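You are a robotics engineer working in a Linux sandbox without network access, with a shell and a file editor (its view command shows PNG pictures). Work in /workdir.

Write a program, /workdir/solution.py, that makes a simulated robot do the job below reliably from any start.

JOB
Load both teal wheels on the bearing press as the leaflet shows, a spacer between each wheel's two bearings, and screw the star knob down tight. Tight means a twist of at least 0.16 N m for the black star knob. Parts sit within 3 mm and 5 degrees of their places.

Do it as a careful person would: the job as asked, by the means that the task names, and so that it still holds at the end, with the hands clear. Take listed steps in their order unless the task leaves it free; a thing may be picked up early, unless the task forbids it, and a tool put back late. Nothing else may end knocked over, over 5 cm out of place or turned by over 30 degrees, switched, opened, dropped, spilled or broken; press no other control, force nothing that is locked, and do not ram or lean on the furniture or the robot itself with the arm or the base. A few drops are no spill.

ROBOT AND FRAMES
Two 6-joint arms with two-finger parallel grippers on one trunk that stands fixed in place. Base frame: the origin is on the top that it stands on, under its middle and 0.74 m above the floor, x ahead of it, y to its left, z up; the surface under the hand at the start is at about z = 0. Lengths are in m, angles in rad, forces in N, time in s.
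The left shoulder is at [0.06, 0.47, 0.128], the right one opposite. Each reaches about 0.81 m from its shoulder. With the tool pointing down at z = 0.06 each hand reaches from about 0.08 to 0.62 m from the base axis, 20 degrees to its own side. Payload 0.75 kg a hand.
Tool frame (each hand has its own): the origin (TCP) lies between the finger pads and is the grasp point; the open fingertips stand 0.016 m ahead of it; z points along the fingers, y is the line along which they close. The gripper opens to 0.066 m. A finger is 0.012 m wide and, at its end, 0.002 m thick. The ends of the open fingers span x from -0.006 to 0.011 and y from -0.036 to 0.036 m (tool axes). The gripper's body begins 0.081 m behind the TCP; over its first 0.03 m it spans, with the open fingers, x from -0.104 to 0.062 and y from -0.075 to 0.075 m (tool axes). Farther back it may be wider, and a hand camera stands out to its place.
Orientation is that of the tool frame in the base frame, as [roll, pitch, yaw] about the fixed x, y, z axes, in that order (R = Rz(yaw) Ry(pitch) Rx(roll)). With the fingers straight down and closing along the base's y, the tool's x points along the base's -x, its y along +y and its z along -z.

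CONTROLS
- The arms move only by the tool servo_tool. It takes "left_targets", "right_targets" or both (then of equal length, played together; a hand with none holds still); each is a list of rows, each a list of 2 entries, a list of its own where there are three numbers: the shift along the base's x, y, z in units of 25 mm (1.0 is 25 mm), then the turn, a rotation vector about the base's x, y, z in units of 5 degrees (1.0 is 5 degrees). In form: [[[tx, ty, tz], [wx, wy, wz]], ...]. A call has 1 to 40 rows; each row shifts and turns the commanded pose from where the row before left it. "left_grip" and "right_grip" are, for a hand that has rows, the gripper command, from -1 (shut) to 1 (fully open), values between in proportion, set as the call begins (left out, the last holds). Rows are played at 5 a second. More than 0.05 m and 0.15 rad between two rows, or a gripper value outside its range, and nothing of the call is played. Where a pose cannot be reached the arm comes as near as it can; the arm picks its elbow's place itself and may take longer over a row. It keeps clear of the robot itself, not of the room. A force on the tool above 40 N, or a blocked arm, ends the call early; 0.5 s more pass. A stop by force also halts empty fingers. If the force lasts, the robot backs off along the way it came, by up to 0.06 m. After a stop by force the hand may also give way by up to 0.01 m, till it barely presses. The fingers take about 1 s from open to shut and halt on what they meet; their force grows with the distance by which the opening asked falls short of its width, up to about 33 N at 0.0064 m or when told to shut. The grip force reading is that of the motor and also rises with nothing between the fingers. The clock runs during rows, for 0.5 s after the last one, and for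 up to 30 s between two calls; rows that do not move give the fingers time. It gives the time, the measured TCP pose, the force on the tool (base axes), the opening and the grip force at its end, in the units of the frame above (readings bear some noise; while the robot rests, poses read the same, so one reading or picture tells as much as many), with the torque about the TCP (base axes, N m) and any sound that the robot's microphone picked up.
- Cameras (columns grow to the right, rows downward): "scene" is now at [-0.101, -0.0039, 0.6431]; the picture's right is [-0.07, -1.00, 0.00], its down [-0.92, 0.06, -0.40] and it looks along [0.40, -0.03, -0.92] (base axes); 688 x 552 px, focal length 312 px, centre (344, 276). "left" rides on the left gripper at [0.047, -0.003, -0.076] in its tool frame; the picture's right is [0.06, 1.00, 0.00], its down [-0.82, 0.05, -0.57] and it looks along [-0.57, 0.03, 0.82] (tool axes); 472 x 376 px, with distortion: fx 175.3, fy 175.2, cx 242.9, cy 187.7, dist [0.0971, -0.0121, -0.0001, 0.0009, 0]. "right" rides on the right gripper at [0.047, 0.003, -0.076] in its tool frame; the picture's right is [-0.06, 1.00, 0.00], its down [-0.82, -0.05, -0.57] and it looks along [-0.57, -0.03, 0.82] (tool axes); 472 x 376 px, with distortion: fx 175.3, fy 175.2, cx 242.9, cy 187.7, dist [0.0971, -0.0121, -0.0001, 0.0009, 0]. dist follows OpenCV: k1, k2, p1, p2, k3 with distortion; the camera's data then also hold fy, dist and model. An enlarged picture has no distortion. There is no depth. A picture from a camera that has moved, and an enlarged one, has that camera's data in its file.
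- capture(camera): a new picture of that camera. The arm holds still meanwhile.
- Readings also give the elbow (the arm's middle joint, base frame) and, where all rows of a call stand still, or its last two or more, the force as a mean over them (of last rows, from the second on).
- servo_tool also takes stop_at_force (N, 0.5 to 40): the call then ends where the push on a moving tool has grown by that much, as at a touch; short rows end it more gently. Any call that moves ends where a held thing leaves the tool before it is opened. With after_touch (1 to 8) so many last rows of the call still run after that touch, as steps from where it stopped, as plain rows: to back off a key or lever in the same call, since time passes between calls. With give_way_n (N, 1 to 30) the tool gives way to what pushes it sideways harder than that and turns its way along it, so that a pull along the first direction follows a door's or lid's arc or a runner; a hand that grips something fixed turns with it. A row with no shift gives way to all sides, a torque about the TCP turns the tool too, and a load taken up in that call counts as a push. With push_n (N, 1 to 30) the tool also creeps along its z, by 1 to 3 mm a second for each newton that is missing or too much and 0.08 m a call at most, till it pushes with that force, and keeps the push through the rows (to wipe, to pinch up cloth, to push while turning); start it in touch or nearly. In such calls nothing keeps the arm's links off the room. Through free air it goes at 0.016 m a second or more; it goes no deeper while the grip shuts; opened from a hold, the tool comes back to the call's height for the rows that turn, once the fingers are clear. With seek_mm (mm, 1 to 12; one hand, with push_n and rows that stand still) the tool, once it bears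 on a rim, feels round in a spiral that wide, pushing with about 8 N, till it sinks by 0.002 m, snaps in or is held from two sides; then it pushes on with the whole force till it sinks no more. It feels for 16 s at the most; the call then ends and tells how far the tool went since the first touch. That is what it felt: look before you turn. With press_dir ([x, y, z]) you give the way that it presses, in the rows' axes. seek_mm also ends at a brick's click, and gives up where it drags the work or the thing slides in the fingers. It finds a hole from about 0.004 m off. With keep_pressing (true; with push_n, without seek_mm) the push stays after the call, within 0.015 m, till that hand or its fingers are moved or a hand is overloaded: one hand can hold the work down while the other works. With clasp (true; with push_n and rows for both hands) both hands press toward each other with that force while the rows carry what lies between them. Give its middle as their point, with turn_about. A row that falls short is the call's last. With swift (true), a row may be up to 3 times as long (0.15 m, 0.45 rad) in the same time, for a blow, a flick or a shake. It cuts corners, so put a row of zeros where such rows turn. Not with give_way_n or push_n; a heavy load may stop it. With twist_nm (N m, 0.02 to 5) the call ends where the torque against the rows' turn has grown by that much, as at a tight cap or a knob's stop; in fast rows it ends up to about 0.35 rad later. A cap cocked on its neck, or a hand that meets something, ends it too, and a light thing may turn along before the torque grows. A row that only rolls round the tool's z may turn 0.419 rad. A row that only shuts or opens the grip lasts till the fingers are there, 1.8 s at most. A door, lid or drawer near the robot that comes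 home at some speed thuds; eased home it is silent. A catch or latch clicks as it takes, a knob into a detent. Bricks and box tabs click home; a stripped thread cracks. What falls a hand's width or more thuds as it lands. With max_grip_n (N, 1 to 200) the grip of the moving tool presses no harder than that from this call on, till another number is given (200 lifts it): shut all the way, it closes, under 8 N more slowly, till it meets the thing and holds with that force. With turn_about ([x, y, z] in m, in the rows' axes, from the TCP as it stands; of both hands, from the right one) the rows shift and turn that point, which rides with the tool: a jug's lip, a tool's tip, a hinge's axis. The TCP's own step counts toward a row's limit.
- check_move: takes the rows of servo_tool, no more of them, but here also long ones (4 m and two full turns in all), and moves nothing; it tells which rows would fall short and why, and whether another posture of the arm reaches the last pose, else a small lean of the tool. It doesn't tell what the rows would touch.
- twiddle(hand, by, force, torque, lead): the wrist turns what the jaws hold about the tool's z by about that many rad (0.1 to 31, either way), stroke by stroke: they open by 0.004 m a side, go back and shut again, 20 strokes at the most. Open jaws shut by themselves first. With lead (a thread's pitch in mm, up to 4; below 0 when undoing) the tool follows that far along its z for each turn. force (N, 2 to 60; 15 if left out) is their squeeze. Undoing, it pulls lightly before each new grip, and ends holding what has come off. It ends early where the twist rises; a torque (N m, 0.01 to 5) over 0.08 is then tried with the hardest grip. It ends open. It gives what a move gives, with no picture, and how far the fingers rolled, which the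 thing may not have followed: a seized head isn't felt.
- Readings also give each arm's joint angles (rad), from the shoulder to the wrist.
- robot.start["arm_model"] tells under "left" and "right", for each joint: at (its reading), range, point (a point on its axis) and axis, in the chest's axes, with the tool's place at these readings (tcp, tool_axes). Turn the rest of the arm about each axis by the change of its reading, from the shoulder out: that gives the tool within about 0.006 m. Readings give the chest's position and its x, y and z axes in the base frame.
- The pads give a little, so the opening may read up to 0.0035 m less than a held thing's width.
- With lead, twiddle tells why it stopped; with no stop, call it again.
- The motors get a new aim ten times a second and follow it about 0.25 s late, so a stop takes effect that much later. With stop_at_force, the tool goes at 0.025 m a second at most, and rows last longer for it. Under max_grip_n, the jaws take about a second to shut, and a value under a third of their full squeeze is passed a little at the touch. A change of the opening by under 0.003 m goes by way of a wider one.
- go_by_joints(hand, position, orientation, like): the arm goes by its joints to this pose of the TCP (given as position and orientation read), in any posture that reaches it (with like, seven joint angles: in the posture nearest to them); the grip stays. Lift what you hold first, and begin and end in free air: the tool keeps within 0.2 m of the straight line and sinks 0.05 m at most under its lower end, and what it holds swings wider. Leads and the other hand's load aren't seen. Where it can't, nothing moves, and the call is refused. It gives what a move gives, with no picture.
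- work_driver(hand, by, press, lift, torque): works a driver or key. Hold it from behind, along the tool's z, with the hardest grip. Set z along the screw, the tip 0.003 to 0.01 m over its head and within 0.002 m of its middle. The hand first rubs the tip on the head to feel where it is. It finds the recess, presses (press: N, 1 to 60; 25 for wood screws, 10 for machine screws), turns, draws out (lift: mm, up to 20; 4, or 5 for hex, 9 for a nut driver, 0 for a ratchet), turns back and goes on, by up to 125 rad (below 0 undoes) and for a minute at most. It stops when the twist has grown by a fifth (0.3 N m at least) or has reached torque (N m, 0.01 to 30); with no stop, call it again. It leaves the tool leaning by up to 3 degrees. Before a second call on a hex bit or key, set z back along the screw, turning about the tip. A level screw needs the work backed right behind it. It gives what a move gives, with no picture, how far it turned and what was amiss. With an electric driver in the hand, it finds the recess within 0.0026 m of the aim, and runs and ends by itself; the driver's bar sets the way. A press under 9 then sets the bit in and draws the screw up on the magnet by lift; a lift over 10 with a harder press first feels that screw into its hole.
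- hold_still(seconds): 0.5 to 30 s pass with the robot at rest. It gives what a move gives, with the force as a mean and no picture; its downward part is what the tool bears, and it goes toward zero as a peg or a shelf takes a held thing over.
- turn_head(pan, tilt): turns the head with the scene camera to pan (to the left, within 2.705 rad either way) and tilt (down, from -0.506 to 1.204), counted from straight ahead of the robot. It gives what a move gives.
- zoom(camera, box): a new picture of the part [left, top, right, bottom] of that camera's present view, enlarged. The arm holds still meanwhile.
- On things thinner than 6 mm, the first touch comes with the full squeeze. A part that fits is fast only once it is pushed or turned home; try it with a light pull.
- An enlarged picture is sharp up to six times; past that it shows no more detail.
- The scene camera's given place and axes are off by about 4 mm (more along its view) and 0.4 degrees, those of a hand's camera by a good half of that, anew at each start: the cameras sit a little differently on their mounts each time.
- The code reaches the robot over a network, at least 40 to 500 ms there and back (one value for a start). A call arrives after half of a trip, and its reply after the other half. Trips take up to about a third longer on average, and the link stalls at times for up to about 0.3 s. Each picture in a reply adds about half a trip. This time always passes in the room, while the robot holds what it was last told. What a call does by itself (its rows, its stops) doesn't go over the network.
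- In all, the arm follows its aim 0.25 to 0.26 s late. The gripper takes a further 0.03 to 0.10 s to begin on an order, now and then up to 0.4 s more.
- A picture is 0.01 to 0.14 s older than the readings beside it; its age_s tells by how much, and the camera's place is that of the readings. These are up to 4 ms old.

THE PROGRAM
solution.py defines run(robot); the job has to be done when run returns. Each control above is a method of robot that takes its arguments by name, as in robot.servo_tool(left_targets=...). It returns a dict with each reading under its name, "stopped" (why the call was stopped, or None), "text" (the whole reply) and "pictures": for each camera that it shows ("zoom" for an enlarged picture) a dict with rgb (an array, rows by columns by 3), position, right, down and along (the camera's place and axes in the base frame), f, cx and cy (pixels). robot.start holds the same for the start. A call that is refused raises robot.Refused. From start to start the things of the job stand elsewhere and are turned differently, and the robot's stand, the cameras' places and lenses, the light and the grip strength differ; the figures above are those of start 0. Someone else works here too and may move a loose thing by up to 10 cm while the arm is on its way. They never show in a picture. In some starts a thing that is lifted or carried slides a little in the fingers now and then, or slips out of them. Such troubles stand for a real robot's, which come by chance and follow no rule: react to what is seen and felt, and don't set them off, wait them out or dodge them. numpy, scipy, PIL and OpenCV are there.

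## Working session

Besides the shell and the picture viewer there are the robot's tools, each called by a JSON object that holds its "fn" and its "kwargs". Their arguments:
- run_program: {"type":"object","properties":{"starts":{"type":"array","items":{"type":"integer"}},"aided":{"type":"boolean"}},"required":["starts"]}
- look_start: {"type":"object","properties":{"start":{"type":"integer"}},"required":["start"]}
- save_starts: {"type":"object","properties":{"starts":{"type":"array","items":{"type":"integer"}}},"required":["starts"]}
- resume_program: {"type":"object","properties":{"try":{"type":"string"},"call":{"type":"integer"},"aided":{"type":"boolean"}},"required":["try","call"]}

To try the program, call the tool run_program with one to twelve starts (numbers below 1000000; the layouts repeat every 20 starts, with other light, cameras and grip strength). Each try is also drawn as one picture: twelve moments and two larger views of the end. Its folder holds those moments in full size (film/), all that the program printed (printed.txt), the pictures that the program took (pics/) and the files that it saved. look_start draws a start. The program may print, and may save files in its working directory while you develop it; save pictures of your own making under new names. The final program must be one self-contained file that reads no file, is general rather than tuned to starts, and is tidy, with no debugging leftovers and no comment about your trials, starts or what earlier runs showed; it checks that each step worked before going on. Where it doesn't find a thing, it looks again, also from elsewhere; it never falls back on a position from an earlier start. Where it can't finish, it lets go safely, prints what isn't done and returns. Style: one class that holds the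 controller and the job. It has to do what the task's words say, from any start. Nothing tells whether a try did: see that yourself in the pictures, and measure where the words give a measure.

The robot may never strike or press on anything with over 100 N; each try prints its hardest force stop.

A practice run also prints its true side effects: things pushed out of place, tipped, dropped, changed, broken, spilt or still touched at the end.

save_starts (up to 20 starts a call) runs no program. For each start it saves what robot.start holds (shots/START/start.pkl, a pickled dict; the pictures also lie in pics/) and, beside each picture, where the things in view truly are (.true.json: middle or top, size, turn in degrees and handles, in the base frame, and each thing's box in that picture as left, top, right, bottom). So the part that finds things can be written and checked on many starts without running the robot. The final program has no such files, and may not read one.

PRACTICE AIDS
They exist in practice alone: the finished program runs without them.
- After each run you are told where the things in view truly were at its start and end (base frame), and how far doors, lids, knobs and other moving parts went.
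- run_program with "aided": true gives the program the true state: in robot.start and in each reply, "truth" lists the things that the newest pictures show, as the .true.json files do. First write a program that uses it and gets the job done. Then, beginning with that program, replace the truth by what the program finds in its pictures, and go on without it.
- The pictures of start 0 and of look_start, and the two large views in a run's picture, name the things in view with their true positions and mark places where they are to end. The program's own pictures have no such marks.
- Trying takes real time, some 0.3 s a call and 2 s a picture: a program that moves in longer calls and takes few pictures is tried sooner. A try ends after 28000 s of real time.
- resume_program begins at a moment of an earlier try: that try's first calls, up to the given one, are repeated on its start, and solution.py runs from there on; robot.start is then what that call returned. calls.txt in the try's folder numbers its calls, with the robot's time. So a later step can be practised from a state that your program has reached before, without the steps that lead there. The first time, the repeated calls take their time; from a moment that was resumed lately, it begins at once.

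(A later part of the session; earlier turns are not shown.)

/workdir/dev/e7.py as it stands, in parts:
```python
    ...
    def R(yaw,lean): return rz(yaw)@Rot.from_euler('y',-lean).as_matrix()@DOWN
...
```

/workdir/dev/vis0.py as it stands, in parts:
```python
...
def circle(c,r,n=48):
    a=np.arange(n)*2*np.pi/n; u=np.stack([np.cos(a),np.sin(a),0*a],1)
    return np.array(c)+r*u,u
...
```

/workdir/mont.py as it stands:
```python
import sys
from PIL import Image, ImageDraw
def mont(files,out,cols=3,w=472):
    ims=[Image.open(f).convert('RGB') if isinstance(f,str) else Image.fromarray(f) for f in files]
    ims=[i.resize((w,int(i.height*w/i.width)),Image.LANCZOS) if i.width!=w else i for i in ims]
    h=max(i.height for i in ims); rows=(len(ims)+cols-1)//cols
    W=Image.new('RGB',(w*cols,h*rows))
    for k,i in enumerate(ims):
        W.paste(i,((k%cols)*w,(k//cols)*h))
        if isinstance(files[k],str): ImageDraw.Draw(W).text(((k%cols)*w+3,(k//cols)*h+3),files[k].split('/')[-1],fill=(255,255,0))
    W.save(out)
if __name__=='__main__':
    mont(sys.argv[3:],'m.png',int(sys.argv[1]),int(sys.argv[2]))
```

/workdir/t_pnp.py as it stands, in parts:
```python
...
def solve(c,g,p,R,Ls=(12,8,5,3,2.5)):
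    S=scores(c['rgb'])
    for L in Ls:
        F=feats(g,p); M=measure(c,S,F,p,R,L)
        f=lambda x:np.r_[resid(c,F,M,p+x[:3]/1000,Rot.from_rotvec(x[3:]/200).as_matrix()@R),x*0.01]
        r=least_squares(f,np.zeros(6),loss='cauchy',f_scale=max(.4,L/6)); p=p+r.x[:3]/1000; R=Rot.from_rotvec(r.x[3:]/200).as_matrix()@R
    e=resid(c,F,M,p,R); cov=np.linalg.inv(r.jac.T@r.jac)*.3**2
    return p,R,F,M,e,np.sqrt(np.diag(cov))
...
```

View /workdir/m.png

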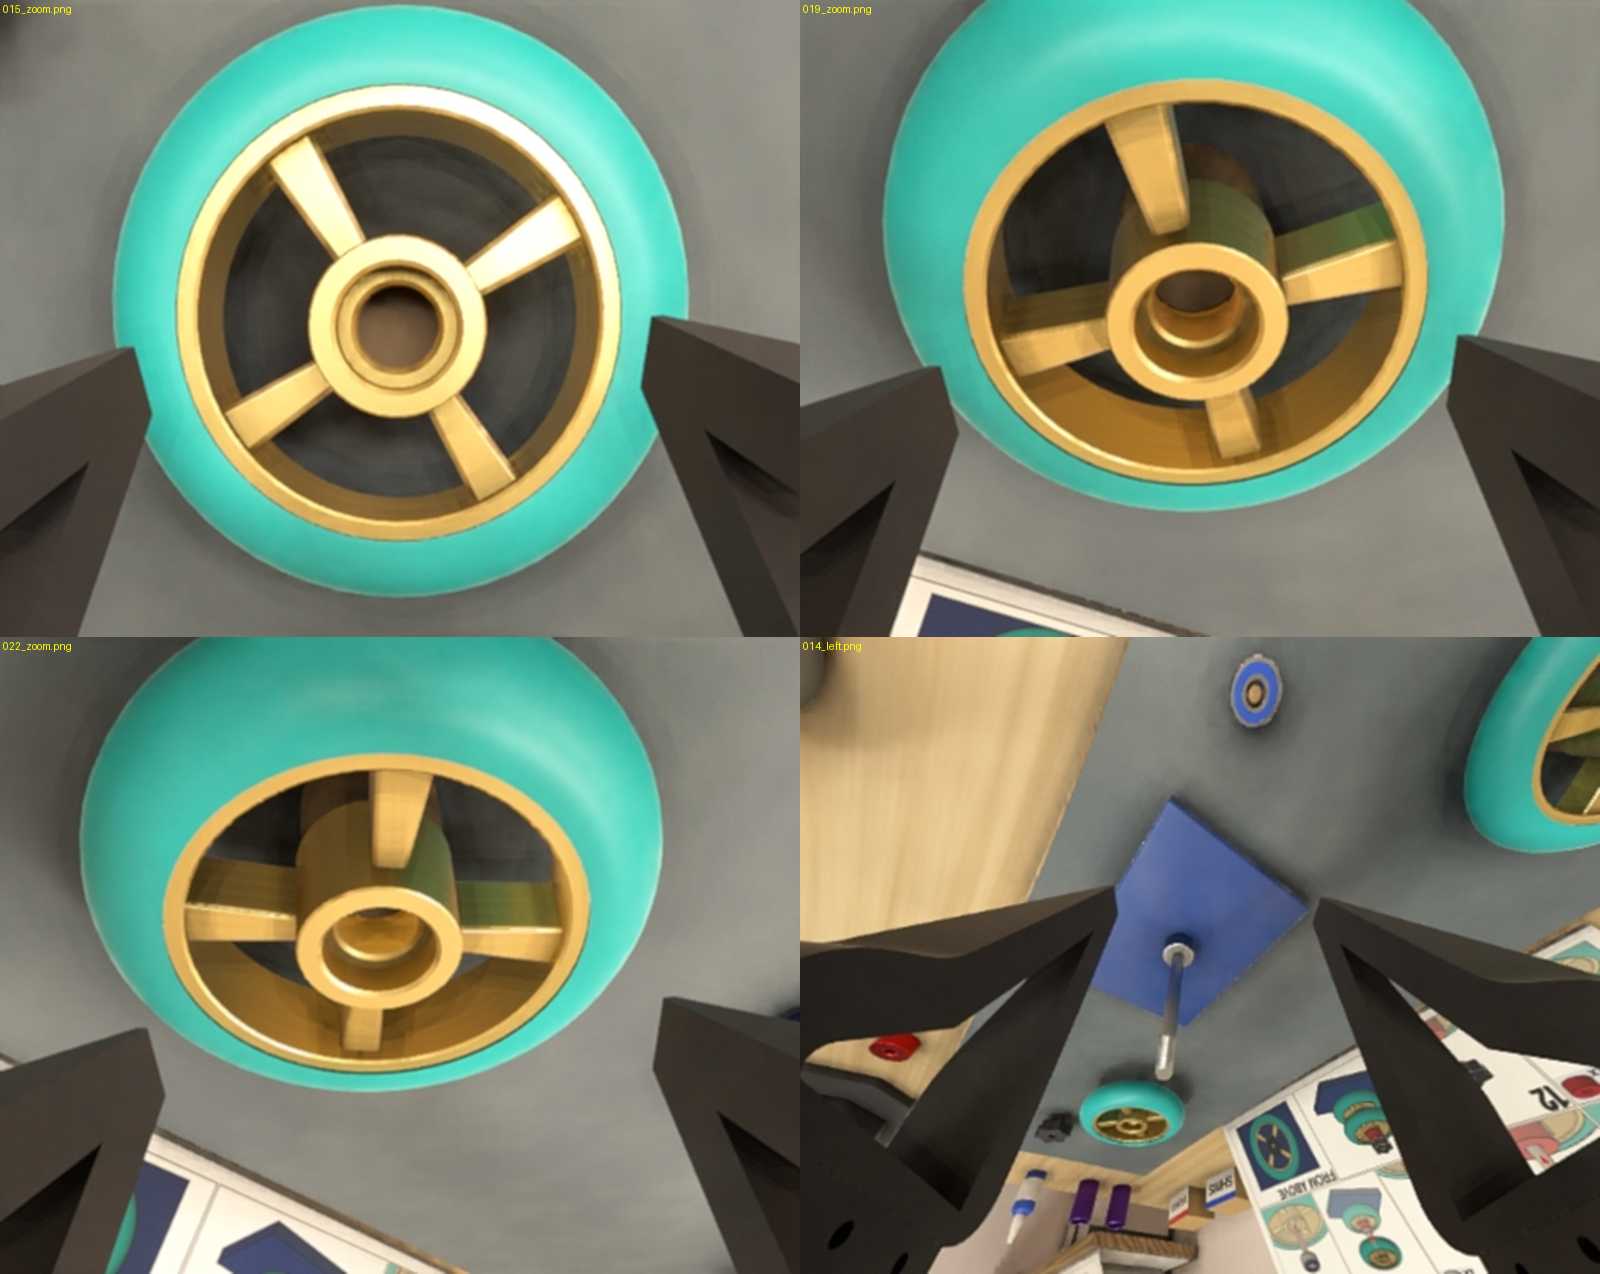

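```bash
mkdir -p /workdir/src; cd /workdir; cat > dev/fit0.py <<'EOF'
import numpy as np, cv2, pickle
from scipy.spatial.transform import Rotation
from scipy import ndimage as ndi
np.set_printoptions(precision=3, suppress=True, linewidth=200)
MM=1e-3; UP=np.array([0,0,1.])
def spin(v): return Rotation.from_rotvec(v).as_matrix()
def unit(v): return v/np.linalg.norm(v,axis=-1,keepdims=True)
def make_view(pic):
    rot=Rotation.from_matrix(np.array([pic['right'],pic['down'],pic['along']]).T).as_matrix()
    return dict(img=pic['rgb'].astype(np.float32)/255,eye=np.array(pic['position'],float),rot=rot,f=pic['f'],c=np.array([pic['cx'],pic['cy']])-.5,k=np.array(pic.get('dist',np.zeros(5))))
def project(v,X):
    c=(X-v['eye'])@v['rot']; xy=c[...,:2]/np.maximum(c[...,2:],1e-3); r2=np.minimum((xy**2).sum(-1,keepdims=True),4)
    return v['c']+v['f']*xy*(1+r2*(v['k'][0]+r2*v['k'][1]))
def sample(img,uv):
    uv=uv.astype(np.float32)
    return cv2.remap(img,uv[...,0],uv[...,1],cv2.INTER_LINEAR,borderMode=cv2.BORDER_REPLICATE)
def ring(r,z,w,n=72,a0=0,a1=2*np.pi):
    a=a0+(np.arange(n)+.5)*(a1-a0)/n; o=np.stack([np.cos(a),np.sin(a),0*a],1)
    return np.hstack([(o*r+[0,0,z])*MM,np.cross(UP,o),np.tile(w,(n,1))])
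def measure(v,E,c,A,reach):
    X=c+E[:,:3]@A.T; uv=project(v,X)
    Jp=np.stack([(project(v,X+1e-5*e)-uv)/1e-5 for e in np.eye(3)],-1)
    t=unit(np.einsum('nij,nj->ni',Jp,E[:,3:6]@A.T)); n=np.stack([-t[:,1],t[:,0]],1)
    s=np.arange(-reach-1,reach+1.01,.5); P=uv[:,None]+s[None,:,None]*n[:,None]
    prof=sum(sample(v['img'],P+k*t[:,None]) for k in(-1.5,0,1.5))/3
    prof=np.einsum('nsc,nc->ns',prof,E[:,6:9])
    g=ndi.gaussian_filter1d(prof,1.6,axis=1,order=1,mode='nearest')*-2
    i=(g*(1-.3*(s/reach)**2))[:,2:-2].argmax(1)+2; k=np.arange(len(E))
    for _ in range(2): i=np.clip(i+(g[k,i+1]>g[k,i])*1-(g[k,i-1]>g[k,i])*1,2,len(s)-3)
    a,b,d=g[k,i-1],g[k,i],g[k,i+1]
    off=s[i]+.5*np.clip(.5*(a-d)/np.minimum(a-2*b+d,-1e-9),-1,1)
    H,W=v['img'].shape[:2]; ok=(uv>2).all(1)&(uv<[W-3,H-3]).all(1)&(b>=a)&(b>=d)
    G=np.einsum('ni,nij->nj',n,Jp)
    return off,b*ok,G,X,uv,n
def draw(v,items,scale=2):
    im=cv2.resize((v['img'][...,::-1]*255).astype(np.uint8),None,fx=scale,fy=scale,interpolation=cv2.INTER_CUBIC)
    for uv,col in items:
        for p in uv: cv2.circle(im,tuple(np.round(((p+.5)*scale-.5)*16).astype(int)),16,col,-1,cv2.LINE_AA,4)
    return im
def joint_fit(views,poses,rings,freeP,reaches=(14,8,5,3,3,2,2)):
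    """rings: list [r,z,w,(a0,a1)]; freeP: list of (ring index, 0|1)"""
    nv=len(views); out=None
    for reach in reaches:
        rows=[];res=[];st=[];out=[]
        for k,(v,(c,A)) in enumerate(zip(views,poses)):
            for j,(r,z,w) in enumerate(rings):
                E=ring(r,z,w); off,b,G,X,uv,n=measure(v,E,c,A,reach)
                M=np.zeros((len(E),5*nv+len(freeP))); M[:,5*k:5*k+3]=G*MM; M[:,5*k+3:5*k+5]=np.cross(X-c,G)@A[:,:2]*.02
                for m,(jj,ax) in enumerate(freeP):
                    if jj==j: M[:,5*nv+m]=((G@A)*(unit(E[:,:3]*[1,1,0]) if ax==0 else UP)).sum(1)*MM
                rows.append(M);res.append(off);st.append(b); out.append((k,j,uv,uv+off[:,None]*n,off,b))
        M=np.vstack(rows);r=np.concatenate(res);b=np.concatenate(st); x=np.zeros(M.shape[1])
        for sc in (reach*1.5,reach,reach*.6,reach*.45):
            w=np.clip(b/.03,0,1)**2*np.clip(1-((r-M@x)/sc)**2,0,1)**2
            x=np.linalg.solve(M.T@(M*w[:,None])+np.eye(len(x))*.5,M.T@(w*r))
        for k,(c,A) in enumerate(poses): poses[k]=(c+x[5*k:5*k+3]*MM,spin(A[:,:2]@x[5*k+3:5*k+5]*.02)@A)
        for m,(jj,ax) in enumerate(freeP): rings[jj][ax]+=x[5*nv+m]
    return out
def zooms(run,tag=None):
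    L=pickle.load(open(f'runs/{run}/log.pkl','rb'))
    return [make_view(r['pictures']['zoom']) for n,k,r in L if n=='zoom' and (tag is None or r['tag']==tag)]
def at_pixel(v,uv,z):
    d=v['rot']@np.r_[(np.array(uv)-v['c'])/v['f'],1]; return v['eye']+d*(z-v['eye'][2])/d[2]
EOF
cat > t2.py <<'EOF'
exec(open('dev/fit0.py').read())
BR=np.array([-1,0,1.]); L=np.ones(3)/2; RG=np.array([1,-1.,0])
k=472/330
jobs={'bearing':([(1490-1320,405-262),(180,665-524),(507-330,670-524)],.029,[[9.2,0,BR],[5.95,0,-BR],[4.2,0,-L],[10.8,0,L]],[(1,0),(2,0),(2,1),(3,0),(3,1)],2),
 'spacer':([(492-330,408-262),(833-660,406-262),(1144-990,403-262)],.032,[[6.25,0,L],[4.2,0,-L]],[(1,0),(1,1)],2),
 'wheel':([(1154-990,134),(1484-1320,133),(157,389-262)],.054,[[38.5,0,RG],[35,0,-L],[15,0,L],[11.3,0,-L]],[(0,0),(1,0),(0,1),(1,1),(3,0),(3,1)],2),
 'drift':([(826-660,668-524),(1177-990,660-524),(1511-1320,661-524)],.014,[[14.4,0,RG*.5+[.5,0,0]],[5.2,0,np.array([-1.,0,0])]],[(1,0),(1,1)],2)}
ims=[]
for name,(uvs,z,rings,free,_) in jobs.items():
    V=zooms('011_start0',name); poses=[(at_pixel(v,np.array(uv)*k,z),np.eye(3)) for v,uv in zip(V,uvs)]
    joint_fit(V,poses,rings,[],(16,12,8))
    out=joint_fit(V,poses,rings,free,(6,5,3,3,2,2))
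    print(name,[(round(r[0],2),round(r[1],2)) for r in rings])
    for c,A in poses: print('   ',c*1000,np.degrees(A[:2,2]))
    print('   rms',[(o[0],o[1],round(float(np.median(np.abs(o[4]))),2),round(float(np.median(o[5])),2)) for o in out])
    for i,v in enumerate(V): ims.append(cv2.resize(draw(v,[(o[2],(0,0,255)) for o in out if o[0]==i]),None,fx=.55,fy=.55,interpolation=cv2.INTER_AREA))
cv2.imwrite('m.png',np.vstack([np.hstack(ims[i:i+3]) for i in range(0,12,3)]))
EOF
time python3 t2.py
```

```text
bearing [(9.2, 0), (np.float64(6.12), 0), (np.float64(4.16), np.float64(-0.3)), (np.float64(11.15), np.float64(-0.36))]
    [ 205.85  -145.358   25.561] [-2.064  1.062]
    [ 203.681 -142.623   29.793] [-0.419 -1.333]
    [ 202.803 -142.348   31.001] [-0.824 -1.361]
   rms [(0, 0, 0.17, 0.16), (0, 1, 0.2, 0.16), (0, 2, 0.29, 0.22), (0, 3, 0.32, 0.11), (1, 0, 0.11, 0.16), (1, 1, 0.21, 0.16), (1, 2, 0.35, 0.28), (1, 3, 0.18, 0.26), (2, 0, 0.26, 0.18), (2, 1, 0.25, 0.18), (2, 2, 0.1, 0.21), (2, 3, 0.19, 0.21)]
spacer [(6.25, 0), (np.float64(4.12), np.float64(-0.33))]
    [ 206.577 -266.403   28.411] [-0.331  1.962]
    [ 202.531 -265.534   36.421] [-1.284 -1.477]
    [ 204.024 -268.871   36.473] [-2.338 -1.606]
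   rms [(0, 0, 0.56, 0.21), (0, 1, 0.28, 0.25), (1, 0, 0.25, 0.26), (1, 1, 0.28, 0.32), (2, 0, 0.32, 0.25), (2, 1, 0.34, 0.32)]
wheel [(np.float64(37.54), np.float64(-0.36)), (np.float64(34.27), np.float64(-1.76)), (15, 0), (np.float64(10.45), np.float64(-0.53))]
    [ 331.22  -226.832   60.539] [-0.861 -0.736]
    [ 326.599 -228.62    62.289] [-1.401 -0.722]
    [ 326.971 -234.224   61.671] [-1.548  0.051]
   rms [(0, 0, 0.09, 0.14), (0, 1, 0.17, 0.22), (0, 2, 0.33, 0.32), (0, 3, 0.52, 0.16), (1, 0, 0.14, 0.16), (1, 1, 0.15, 0.18), (1, 2, 0.2, 0.27), (1, 3, 0.13, 0.2), (2, 0, 0.12, 0.16), (2, 1, 0.13, 0.22), (2, 2, 0.26, 0.24), (2, 3, 0.18, 0.21)]
drift [(14.4, 0), (np.float64(5.11), np.float64(0.56))]
    [ 108.229 -285.933   14.906] [-0.774 -1.615]
    [ 101.46  -283.902   18.235] [-0.786 -2.159]
    [  99.803 -284.674   18.49 ] [-0.931 -1.507]
   rms [(0, 0, 0.14, 0.12), (0, 1, 0.15, 0.14), (1, 0, 0.33, 0.08), (1, 1, 0.23, 0.08), (2, 0, 0.34, 0.05), (2, 1, 0.37, 0.05)]
real	0m2.421s
user	0m2.125s
sys	0m0.321s
```

View /workdir/m.png

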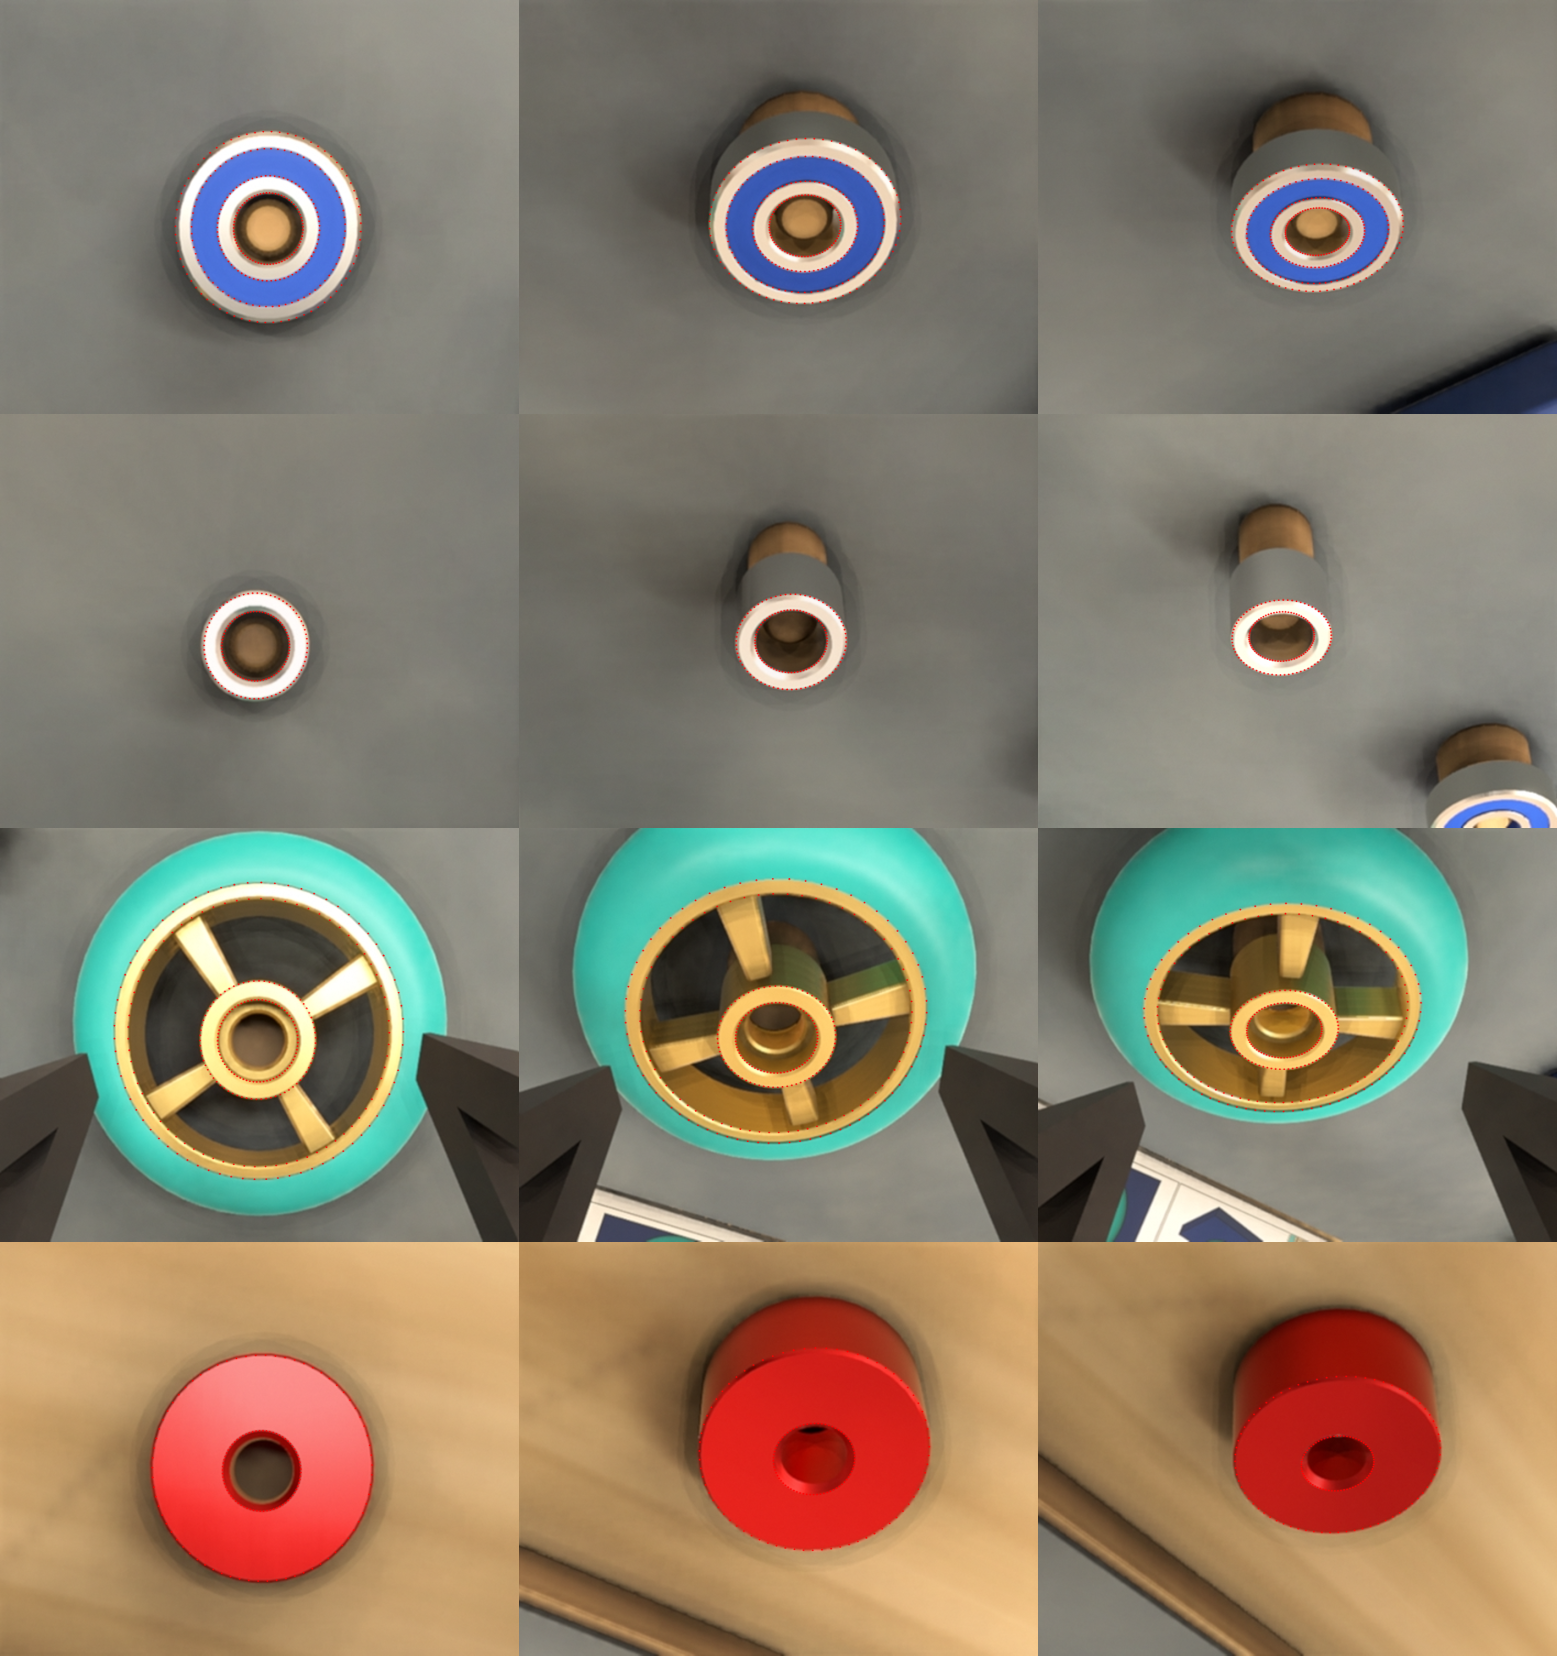

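```bash
cd /workdir; python3 mont.py 3 472 runs/007_start0/pics/03[0-9]_zoom.png runs/007_start0/pics/015_zoom.png; python3 - <<'EOF'
exec(open('dev/fit0.py').read())
L=pickle.load(open('runs/007_start0/log.pkl','rb'))
last=None
for i,(n,k,r) in enumerate(L):
    if 'left_position' in r: last=r
    if n=='zoom':
        p=r['pictures']['zoom']; R=Rotation.from_euler('xyz',last['left_orientation']).as_matrix()
        print(i,r['tag'],k['camera'],np.round(k['box']),round(p['f']),round(p['cx']),round(p['cy']),last['left_finger_gap'],R.T@(p['position']-last['left_position'])*1000,R.T@p['along'], 'left_position' in r)
EOF
```

```text
6 press left [120  10 360 200] 358 242 344 0.0658 [ 47.434  -2.938 -76.427] [-0.573  0.034  0.819] False
7 tip left [207. 118. 297. 189.] 926 192 366 0.0658 [ 47.434  -2.938 -76.427] [-0.573  0.034  0.819] False
8 collar left [203.  89. 293. 161.] 928 209 513 0.0658 [ 47.434  -2.938 -76.427] [-0.573  0.034  0.819] False
13 press left [120  10 360 200] 358 242 344 0.0658 [ 46.918  -3.098 -76.059] [-0.573  0.034  0.819] False
14 tip left [176. 216. 266. 288.] 932 352 -145 0.0658 [ 46.918  -3.098 -76.059] [-0.573  0.034  0.819] False
15 collar left [184. 157. 274. 229.] 925 310 162 0.0658 [ 46.918  -3.098 -76.059] [-0.573  0.034  0.819] False
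20 press left [120  10 360 200] 358 242 344 0.0658 [ 47.52   -2.96  -76.318] [-0.574  0.035  0.818] False
21 tip left [198. 245. 288. 316.] 934 237 -290 0.0658 [ 47.52   -2.959 -76.218] [-0.574  0.035  0.818] False
22 collar left [198. 177. 288. 249.] 926 234 55 0.0658 [ 47.52   -2.959 -76.218] [-0.574  0.035  0.818] False
26 ('fingers', 66) left [160  90 330 225] 498 231 270 0.0658 [ 47.482  -2.907 -76.548] [-0.574  0.034  0.818] False
28 ('fingers', 30) left [160  90 330 225] 498 231 270 0.0299 [ 47.482  -3.007 -76.548] [-0.574  0.034  0.818] False
30 ('fingers', 22) left [160  90 330 225] 498 231 270 0.022 [ 47.282  -3.175 -76.44 ] [-0.574  0.036  0.818] False
32 ('fingers', 12) left [160  90 330 225] 498 231 270 0.0122 [ 47.282  -3.075 -76.34 ] [-0.575  0.035  0.818] False
34 ('fingers', 0) left [160  90 330 225] 498 231 270 0.0002 [ 47.282  -3.075 -76.34 ] [-0.575  0.035  0.818] False
37 side scene [201. 105. 381. 250.] 1192 547 652 0.0221 [481.504  -3.616  -8.358] [-0.951  0.307  0.041] False
39 side scene [201. 105. 381. 250.] 1192 547 652 0.0221 [  -4.088 -482.385    6.834] [0.3   0.954 0.015] False
```

View /workdir/m.png

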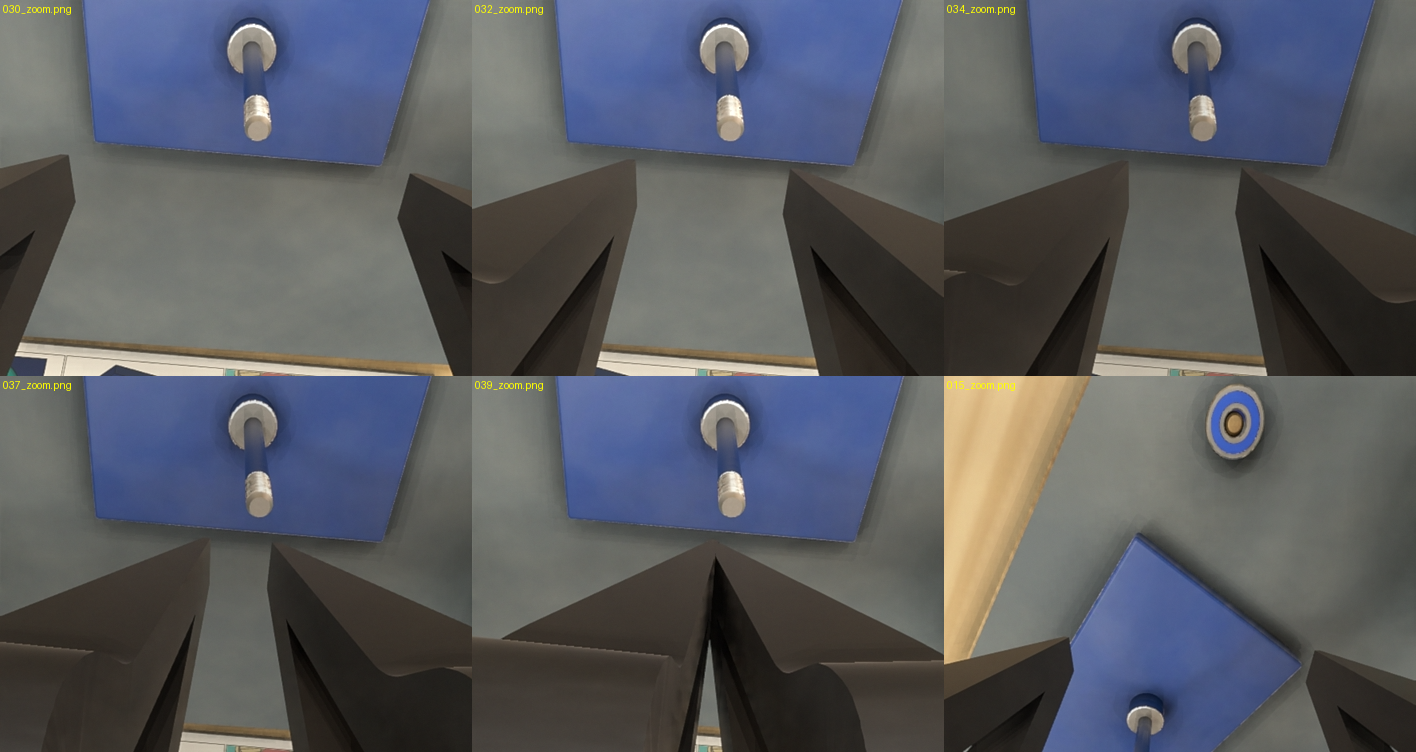

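```bash
cd /workdir; cat > t3.py <<'EOF'
exec(open('dev/fit0.py').read())
from scipy.optimize import least_squares
L=pickle.load(open('runs/007_start0/log.pkl','rb'))
print({k:v for k,v in L[26][2]['pictures']['zoom'].items() if k!='rgb'}, repr(L[26][2]['pictures']['zoom']['along'].tolist()),L[26][2]['pictures']['zoom']['position'].tolist(),L[26][2].keys(),L[25][2]['left_orientation'],L[25][2]['left_position'])
s0=L[0][2]; R=Rotation.from_euler('xyz',s0['left_orientation']).as_matrix(); v0=make_view(s0['pictures']['left'])
eye=R.T@(v0['eye']-s0['left_position']); rot=R.T@v0['rot']; print(eye,rot)
V=[]
for i,g in((26,65.8),(28,29.9),(30,22.0),(32,12.2)):
    v=make_view(L[i][2]['pictures']['zoom']); v['eye']=eye; v['rot']=rot; V.append((v,g))
def seg(a,b,w,n):
    a=np.array(a,float);b=np.array(b,float);t=np.linspace(.1,.9,n)[:,None]
    return np.hstack([(a*(1-t)+b*t)*MM,np.tile(unit(b-a),(n,1)),np.tile(w,(n,1))])
def fingers(x,g):
    E=[]
    for s in(1,-1):
        o=np.array([0,x[0],0]); m=np.array([1,s,1])
        U=np.array([x[1],g/2+x[2],x[3]]); Lo=np.array([x[4],g/2+x[2],x[3]])
        pts=[U+[x[5]*15,x[6]*15,-15]+np.array([0,x[9],0]),U+np.array([0,x[9],0]),U,Lo,Lo+[x[7]*15,x[8]*15,-15]]
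        for a,b in((0,1),(2,3),(3,4)):
            A,B=pts[a]*m+o,pts[b]*m+o
            E.append(seg(*((A,B) if s<0 else (B,A)),-np.ones(3)/2,14))
    return np.vstack(E)
x=np.array([0,5.,0,16,-6,.33,.42,-.33,.1,1.])
for reach in(16,12,8,5,3,2):
    M=[measure(v,fingers(x,g),np.zeros(3),np.eye(3),reach) for v,g in V]
    def f(y): return np.concatenate([(m[1]>.008)*(((project(v,fingers(y,g)[:,:3])-m[4])*m[5]).sum(1)-m[0]) for (v,g),m in zip(V,M)]+[[(y[5]-.33)*10,(y[8]-.1)*10]])
    r=least_squares(f,x,loss='cauchy',f_scale=reach/4); x=r.x; print(reach,x,np.median(np.abs(r.fun)))
cv2.imwrite('m.png',np.hstack([draw(v,[(project(v,fingers(x,g)[:,:3]),(0,0,255))],1) for v,g in V[:3]]))
EOF
python3 t3.py
```

```text
{'position': array([ 0.201, -0.021,  0.276]), 'right': array([-0.063,  0.998,  0.001]), 'down': array([0.815, 0.051, 0.578]), 'along': array([ 0.577,  0.038, -0.816]), 'f': 498.3, 'cx': 230.6, 'cy': 270.4, 'age_s': 0.023} [0.5767, 0.0376, -0.8161] [0.2009, -0.0209, 0.2761] dict_keys(['stopped', 'text', '2.84 times; it has an f, cx and cy of its own', 'pictures', 'cmd', 'tag']) [3.14, 0.003, -3.138] [0.2486, -0.0177, 0.1997]
[ 0.047 -0.003 -0.076] [[ 0.061 -0.817 -0.574]
 [ 0.998  0.05   0.035]
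 [ 0.    -0.575  0.818]]
16 [ -1.068  33.703   6.678 -70.559 -27.322   0.32    0.334  -0.011   0.111  30.44 ] 0.0
12 [ -1.068  33.703   6.678 -70.559 -27.322   0.33    0.334  -0.011   0.1    30.44 ] 0.0
8 [ -1.068  33.703   6.678 -70.559 -27.322   0.33    0.334  -0.011   0.1    30.44 ] 0.0
5 [ -1.068  33.703   6.678 -70.559 -27.322   0.33    0.334  -0.011   0.1    30.44 ] 0.0
3 [ -1.068  33.703   6.678 -70.559 -27.322   0.33    0.334  -0.011   0.1    30.44 ] 0.0
2 [ -1.068  33.703   6.678 -70.559 -27.322   0.33    0.334  -0.011   0.1    30.44 ] 0.0
```

View /workdir/m.png

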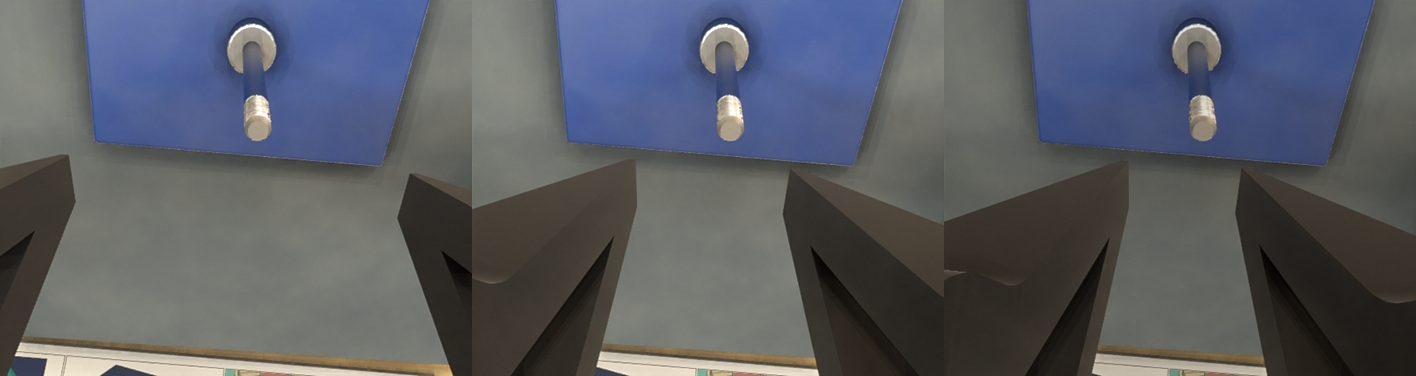

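```bash
cd /workdir; python3 - <<'EOF'
s=open('t3.py').read()
s=s.replace("x=np.array([0,5.,0,16,-6,.33,.42,-.33,.1,1.])","""
obs=[(0,1,0,(410,173)),(0,1,1,(398,217)),(0,-1,0,(68,155)),(0,-1,1,(75,202)),(1,1,0,(319,169)),(1,1,1,(311,213)),(1,-1,0,(163,160)),(1,-1,1,(164,205))]
f0=lambda x:np.concatenate([project(V[i][0],np.array([x[4] if k else x[1],x[0]+s*(V[i][1]/2+x[2]),x[3]])*MM)-uv for i,s,k,uv in obs])
r=least_squares(f0,[0,5,0,16,-6.]); print(r.x,r.fun)
x=np.r_[r.x,.33,.5,-.33,.1,1.]""").replace("(16,12,8,5,3,2)","(10,8,5,3,2)").replace("(y[8]-.1)*10]]","(y[8]-.1)*10],(y-x)*.3]")
open('t3.py','w').write(s)
EOF
python3 t3.py | tail -8
```

```text
 [ 0.998  0.05   0.035]
 [ 0.    -0.575  0.818]]
[ 1.419  9.12   0.088 13.953 -0.652] [ 0.287  1.06  -0.446  1.01   0.501 -0.635 -0.428 -1.582 -0.094 -0.206  0.118  0.302  0.115 -0.183 -0.104  0.283]
10 [ 0.905 11.323  1.095  8.277 -1.995  0.326  0.39   0.098  0.1    2.699] 0.0
8 [ 1.152 11.581  1.158  5.502  0.53   0.401  0.388  0.339  0.031  4.165] 0.0
5 [ 1.437 11.367  1.78   6.583  0.144  0.421  0.608  0.264  0.023  0.178] 0.0
3 [ 1.366 11.931  1.18   5.344  1.6    0.429 -0.134  0.177  0.062 -0.087] 0.0
2 [ 1.339 11.939  1.043  4.496  1.945  0.33  -0.134  0.166  0.076 -0.087] 0.0
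```

View /workdir/m.png

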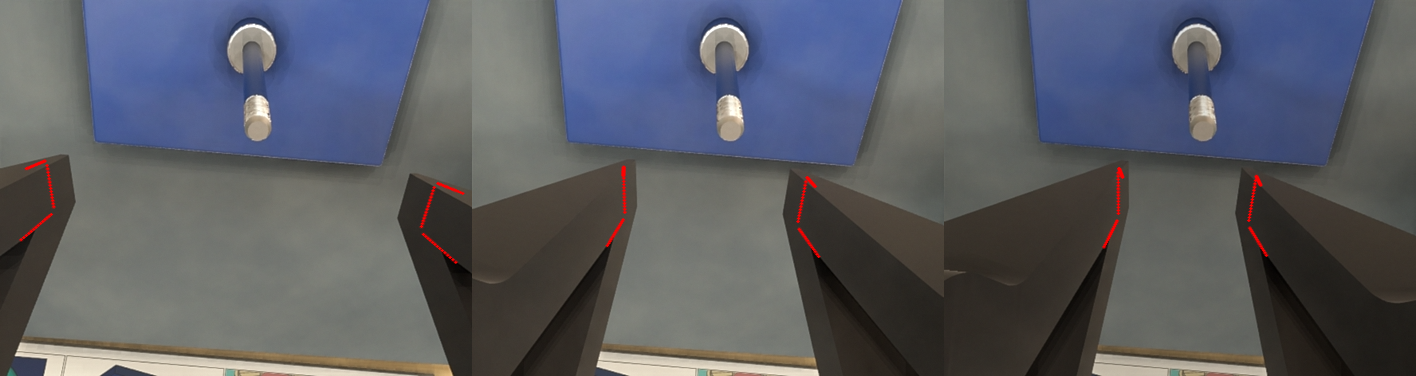

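```bash
cd /workdir; sed -i 's/(A,B) if s<0 else (B,A)/(A,B) if s>0 else (B,A)/' t3.py; python3 t3.py | tail -5; cat > t4.py <<'EOF'
src=open('t3.py').read().split("obs=[")[0]
exec(src.replace('print(','(lambda *a:0)('))
x=np.array(eval(open('/tmp/x.txt').read()))
res=[]
for st in range(20):
    s0=pickle.load(open(f'shots/{st}/start.pkl','rb')); row=[]
    for h in('left','right'):
        R=Rotation.from_euler('xyz',s0[h+'_orientation']).as_matrix(); v=make_view(s0['pictures'][h])
        v['eye']=R.T@(v['eye']-s0[h+'_position']); v['rot']=R.T@v['rot']
        y=x.copy(); y[0]=0; E=fingers(y,s0[h+'_finger_gap']*1000); c=np.zeros(3)
        for reach in(9,7,5,3,2,2):
            off,b,G,X,uv,n=measure(v,E,c,np.eye(3),reach); M=G*MM; d=np.zeros(3)
            for sc in(reach*1.5,reach,reach*.5):
                w=np.clip(b/.02,0,1)**2*np.clip(1-((off-M@d)/sc)**2,0,1)**2
                d=np.linalg.solve(M.T@(M*w[:,None])+np.eye(3)*.5,M.T@(w*off))
            c=c+d*MM
        row+=list(c*1000)+[w.mean()]+list(v['eye']*1000)
    res.append(row)
res=np.array(res); print(np.round(res,1)); print(np.median(res,0),res.std(0))
EOF
echo 'open("/tmp/x.txt","w").write(repr(x.tolist()))' >> t3.py; python3 t3.py >/dev/null; python3 t4.py
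```

```text
10 [ 1.369  9.033 -0.184 13.518 -0.545  0.234  0.114 -0.342  0.097  4.929] 0.24173688098275659
8 [ 1.376  9.097 -0.181 13.544 -0.539  0.229  0.275 -0.329  0.091  3.312] 0.2083940683857003
5 [ 1.372  9.251 -0.182 13.537 -0.538  0.22   0.373 -0.325  0.09   2.185] 0.19310356968840348
3 [ 1.367  9.29  -0.183 13.534 -0.532  0.221  0.389 -0.318  0.088  1.896] 0.16494842134885163
2 [ 1.364  9.17  -0.186 13.528 -0.508  0.234  0.359 -0.315  0.087  2.176] 0.1659312755243492
[[ -0.1   1.5  -0.1   0.9  47.5  -3.1 -76.2  -0.4   0.3   1.8   1.   47.    2.3 -75.4]
 [ -3.4   0.3   3.7   0.8  46.5  -3.  -76.4  -2.1   1.5   2.7   0.9  46.9   3.2 -75.2]
 [  1.    1.3   0.1   0.7  47.1  -3.  -75.9   1.8  -0.7  -0.3   0.8  46.9   2.6 -75.5]
 [ -3.1   2.2   0.5   1.   47.1  -2.3 -76.6  -0.3   1.5   2.7   0.7  47.1   3.1 -75.3]
 [ -4.9   0.7   5.    1.   46.9  -2.5 -76.3  -3.7   0.6   4.6   0.9  47.2   3.3 -75.4]
 [  1.5   0.4  -1.6   0.8  46.8  -2.4 -76.5  -1.6   1.2   1.8   1.   47.4   3.2 -75.7]
 [  0.2  -2.5   5.6   0.9  47.5  -3.  -76.    0.3   1.8  -0.3   0.8  47.5   2.9 -75.5]
 [ -2.   -1.6   3.4   0.8  46.5  -3.  -76.3  -1.3   1.4   0.    0.9  46.8   3.3 -75.4]
 [  1.8  -0.9   0.2   0.9  46.7  -2.7 -76.1  -4.1   0.5   5.6   1.   46.6   3.3 -75.8]
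 [ -0.6  -1.8   0.5   0.7  47.   -3.3 -76.4   0.8  -0.8   1.3   0.9  46.9   2.7 -75.2]
 [  0.4  -0.4  -1.1   0.9  46.7  -2.5 -76.6  -1.2   0.2   4.    0.9  46.9   3.  -75.3]
 [ -2.4  -3.4   3.5   0.7  46.8  -3.6 -76.1  -1.7  -0.8   0.3   0.9  46.9   2.8 -75.4]
 [ -1.6   1.5   3.1   0.9  47.1  -3.  -76.    0.7   2.5  -2.2   1.   46.9   2.6 -75.6]
 [  0.5  -4.2   0.3   0.9  46.8  -3.2 -76.1  -3.4  -0.5  -0.3   0.9  47.3   2.8 -75.5]
 [ -1.9  -1.4  -0.    0.9  46.5  -2.2 -76.2  -0.9   0.9   4.    1.   47.    3.1 -75.4]
 [ -1.3  -0.4   0.1   0.8  46.7  -2.5 -76.3  -0.8   2.5   1.3   1.   47.3   3.4 -75.5]
 [ -1.   -1.9   0.4   1.   46.7  -3.3 -76.1   2.3   1.    0.7   1.   46.9   2.8 -75.5]
 [ -0.2  -3.4   0.1   0.9  46.6  -2.4 -76.3  -1.7  -0.2   3.2   0.9  47.    3.  -75.5]
 [ -4.2   0.1   0.9   0.9  47.1  -3.2 -76.4   0.7   0.8   3.    1.   46.9   2.3 -75.5]
 [ -3.   -4.2   7.7   0.6  47.1  -2.5 -76.1  -3.9   1.1   5.4   0.8  47.5   3.  -75.3]]
[ -1.161  -0.655   0.451   0.897  46.818  -2.97  -76.254  -1.059   0.855   1.79    0.944  46.95    2.986 -75.467] [1.845 1.899 2.413 0.109 0.285 0.382 0.187 1.781 0.984 2.075 0.062 0.233 0.324 0.137]
```

```bash
cd /workdir; python3 - <<'EOF'
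exec(open('dev/fit0.py').read())
ims=[]
for tag in('tip','collar'):
    for v in zooms('007_start0',tag):
        g=v['img'].sum(2); m=ndi.gaussian_filter(g,6); 
        P=np.array([0.251,-0.02,0.129 if tag=='tip' else .041])+[0.006,0.009,0.006]
        u=project(v,P); c=cv2.getRectSubPix((v['img'][...,::-1]*255).astype(np.uint8),(220,220),(float(u[0]),float(u[1])))
        ims.append(cv2.resize(c,None,fx=2.2,fy=2.2,interpolation=cv2.INTER_CUBIC)); print(tag,u,v['eye'],v['f'])
cv2.imwrite('m.png',np.vstack([np.hstack(ims[:3]),np.hstack(ims[3:])]))
EOF
```

```text
tip [247.771 208.356] [ 0.201 -0.023  0.253] 926.1
tip [223.862 251.791] [0.2   0.099 0.21 ] 931.5
tip [242.212 270.506] [ 0.111 -0.02   0.199] 933.8
collar [241.732 178.156] [ 0.201 -0.023  0.253] 927.6
collar [233.208 187.562] [0.2   0.099 0.21 ] 924.8
collar [239.422 192.775] [ 0.111 -0.02   0.199] 926.1
```

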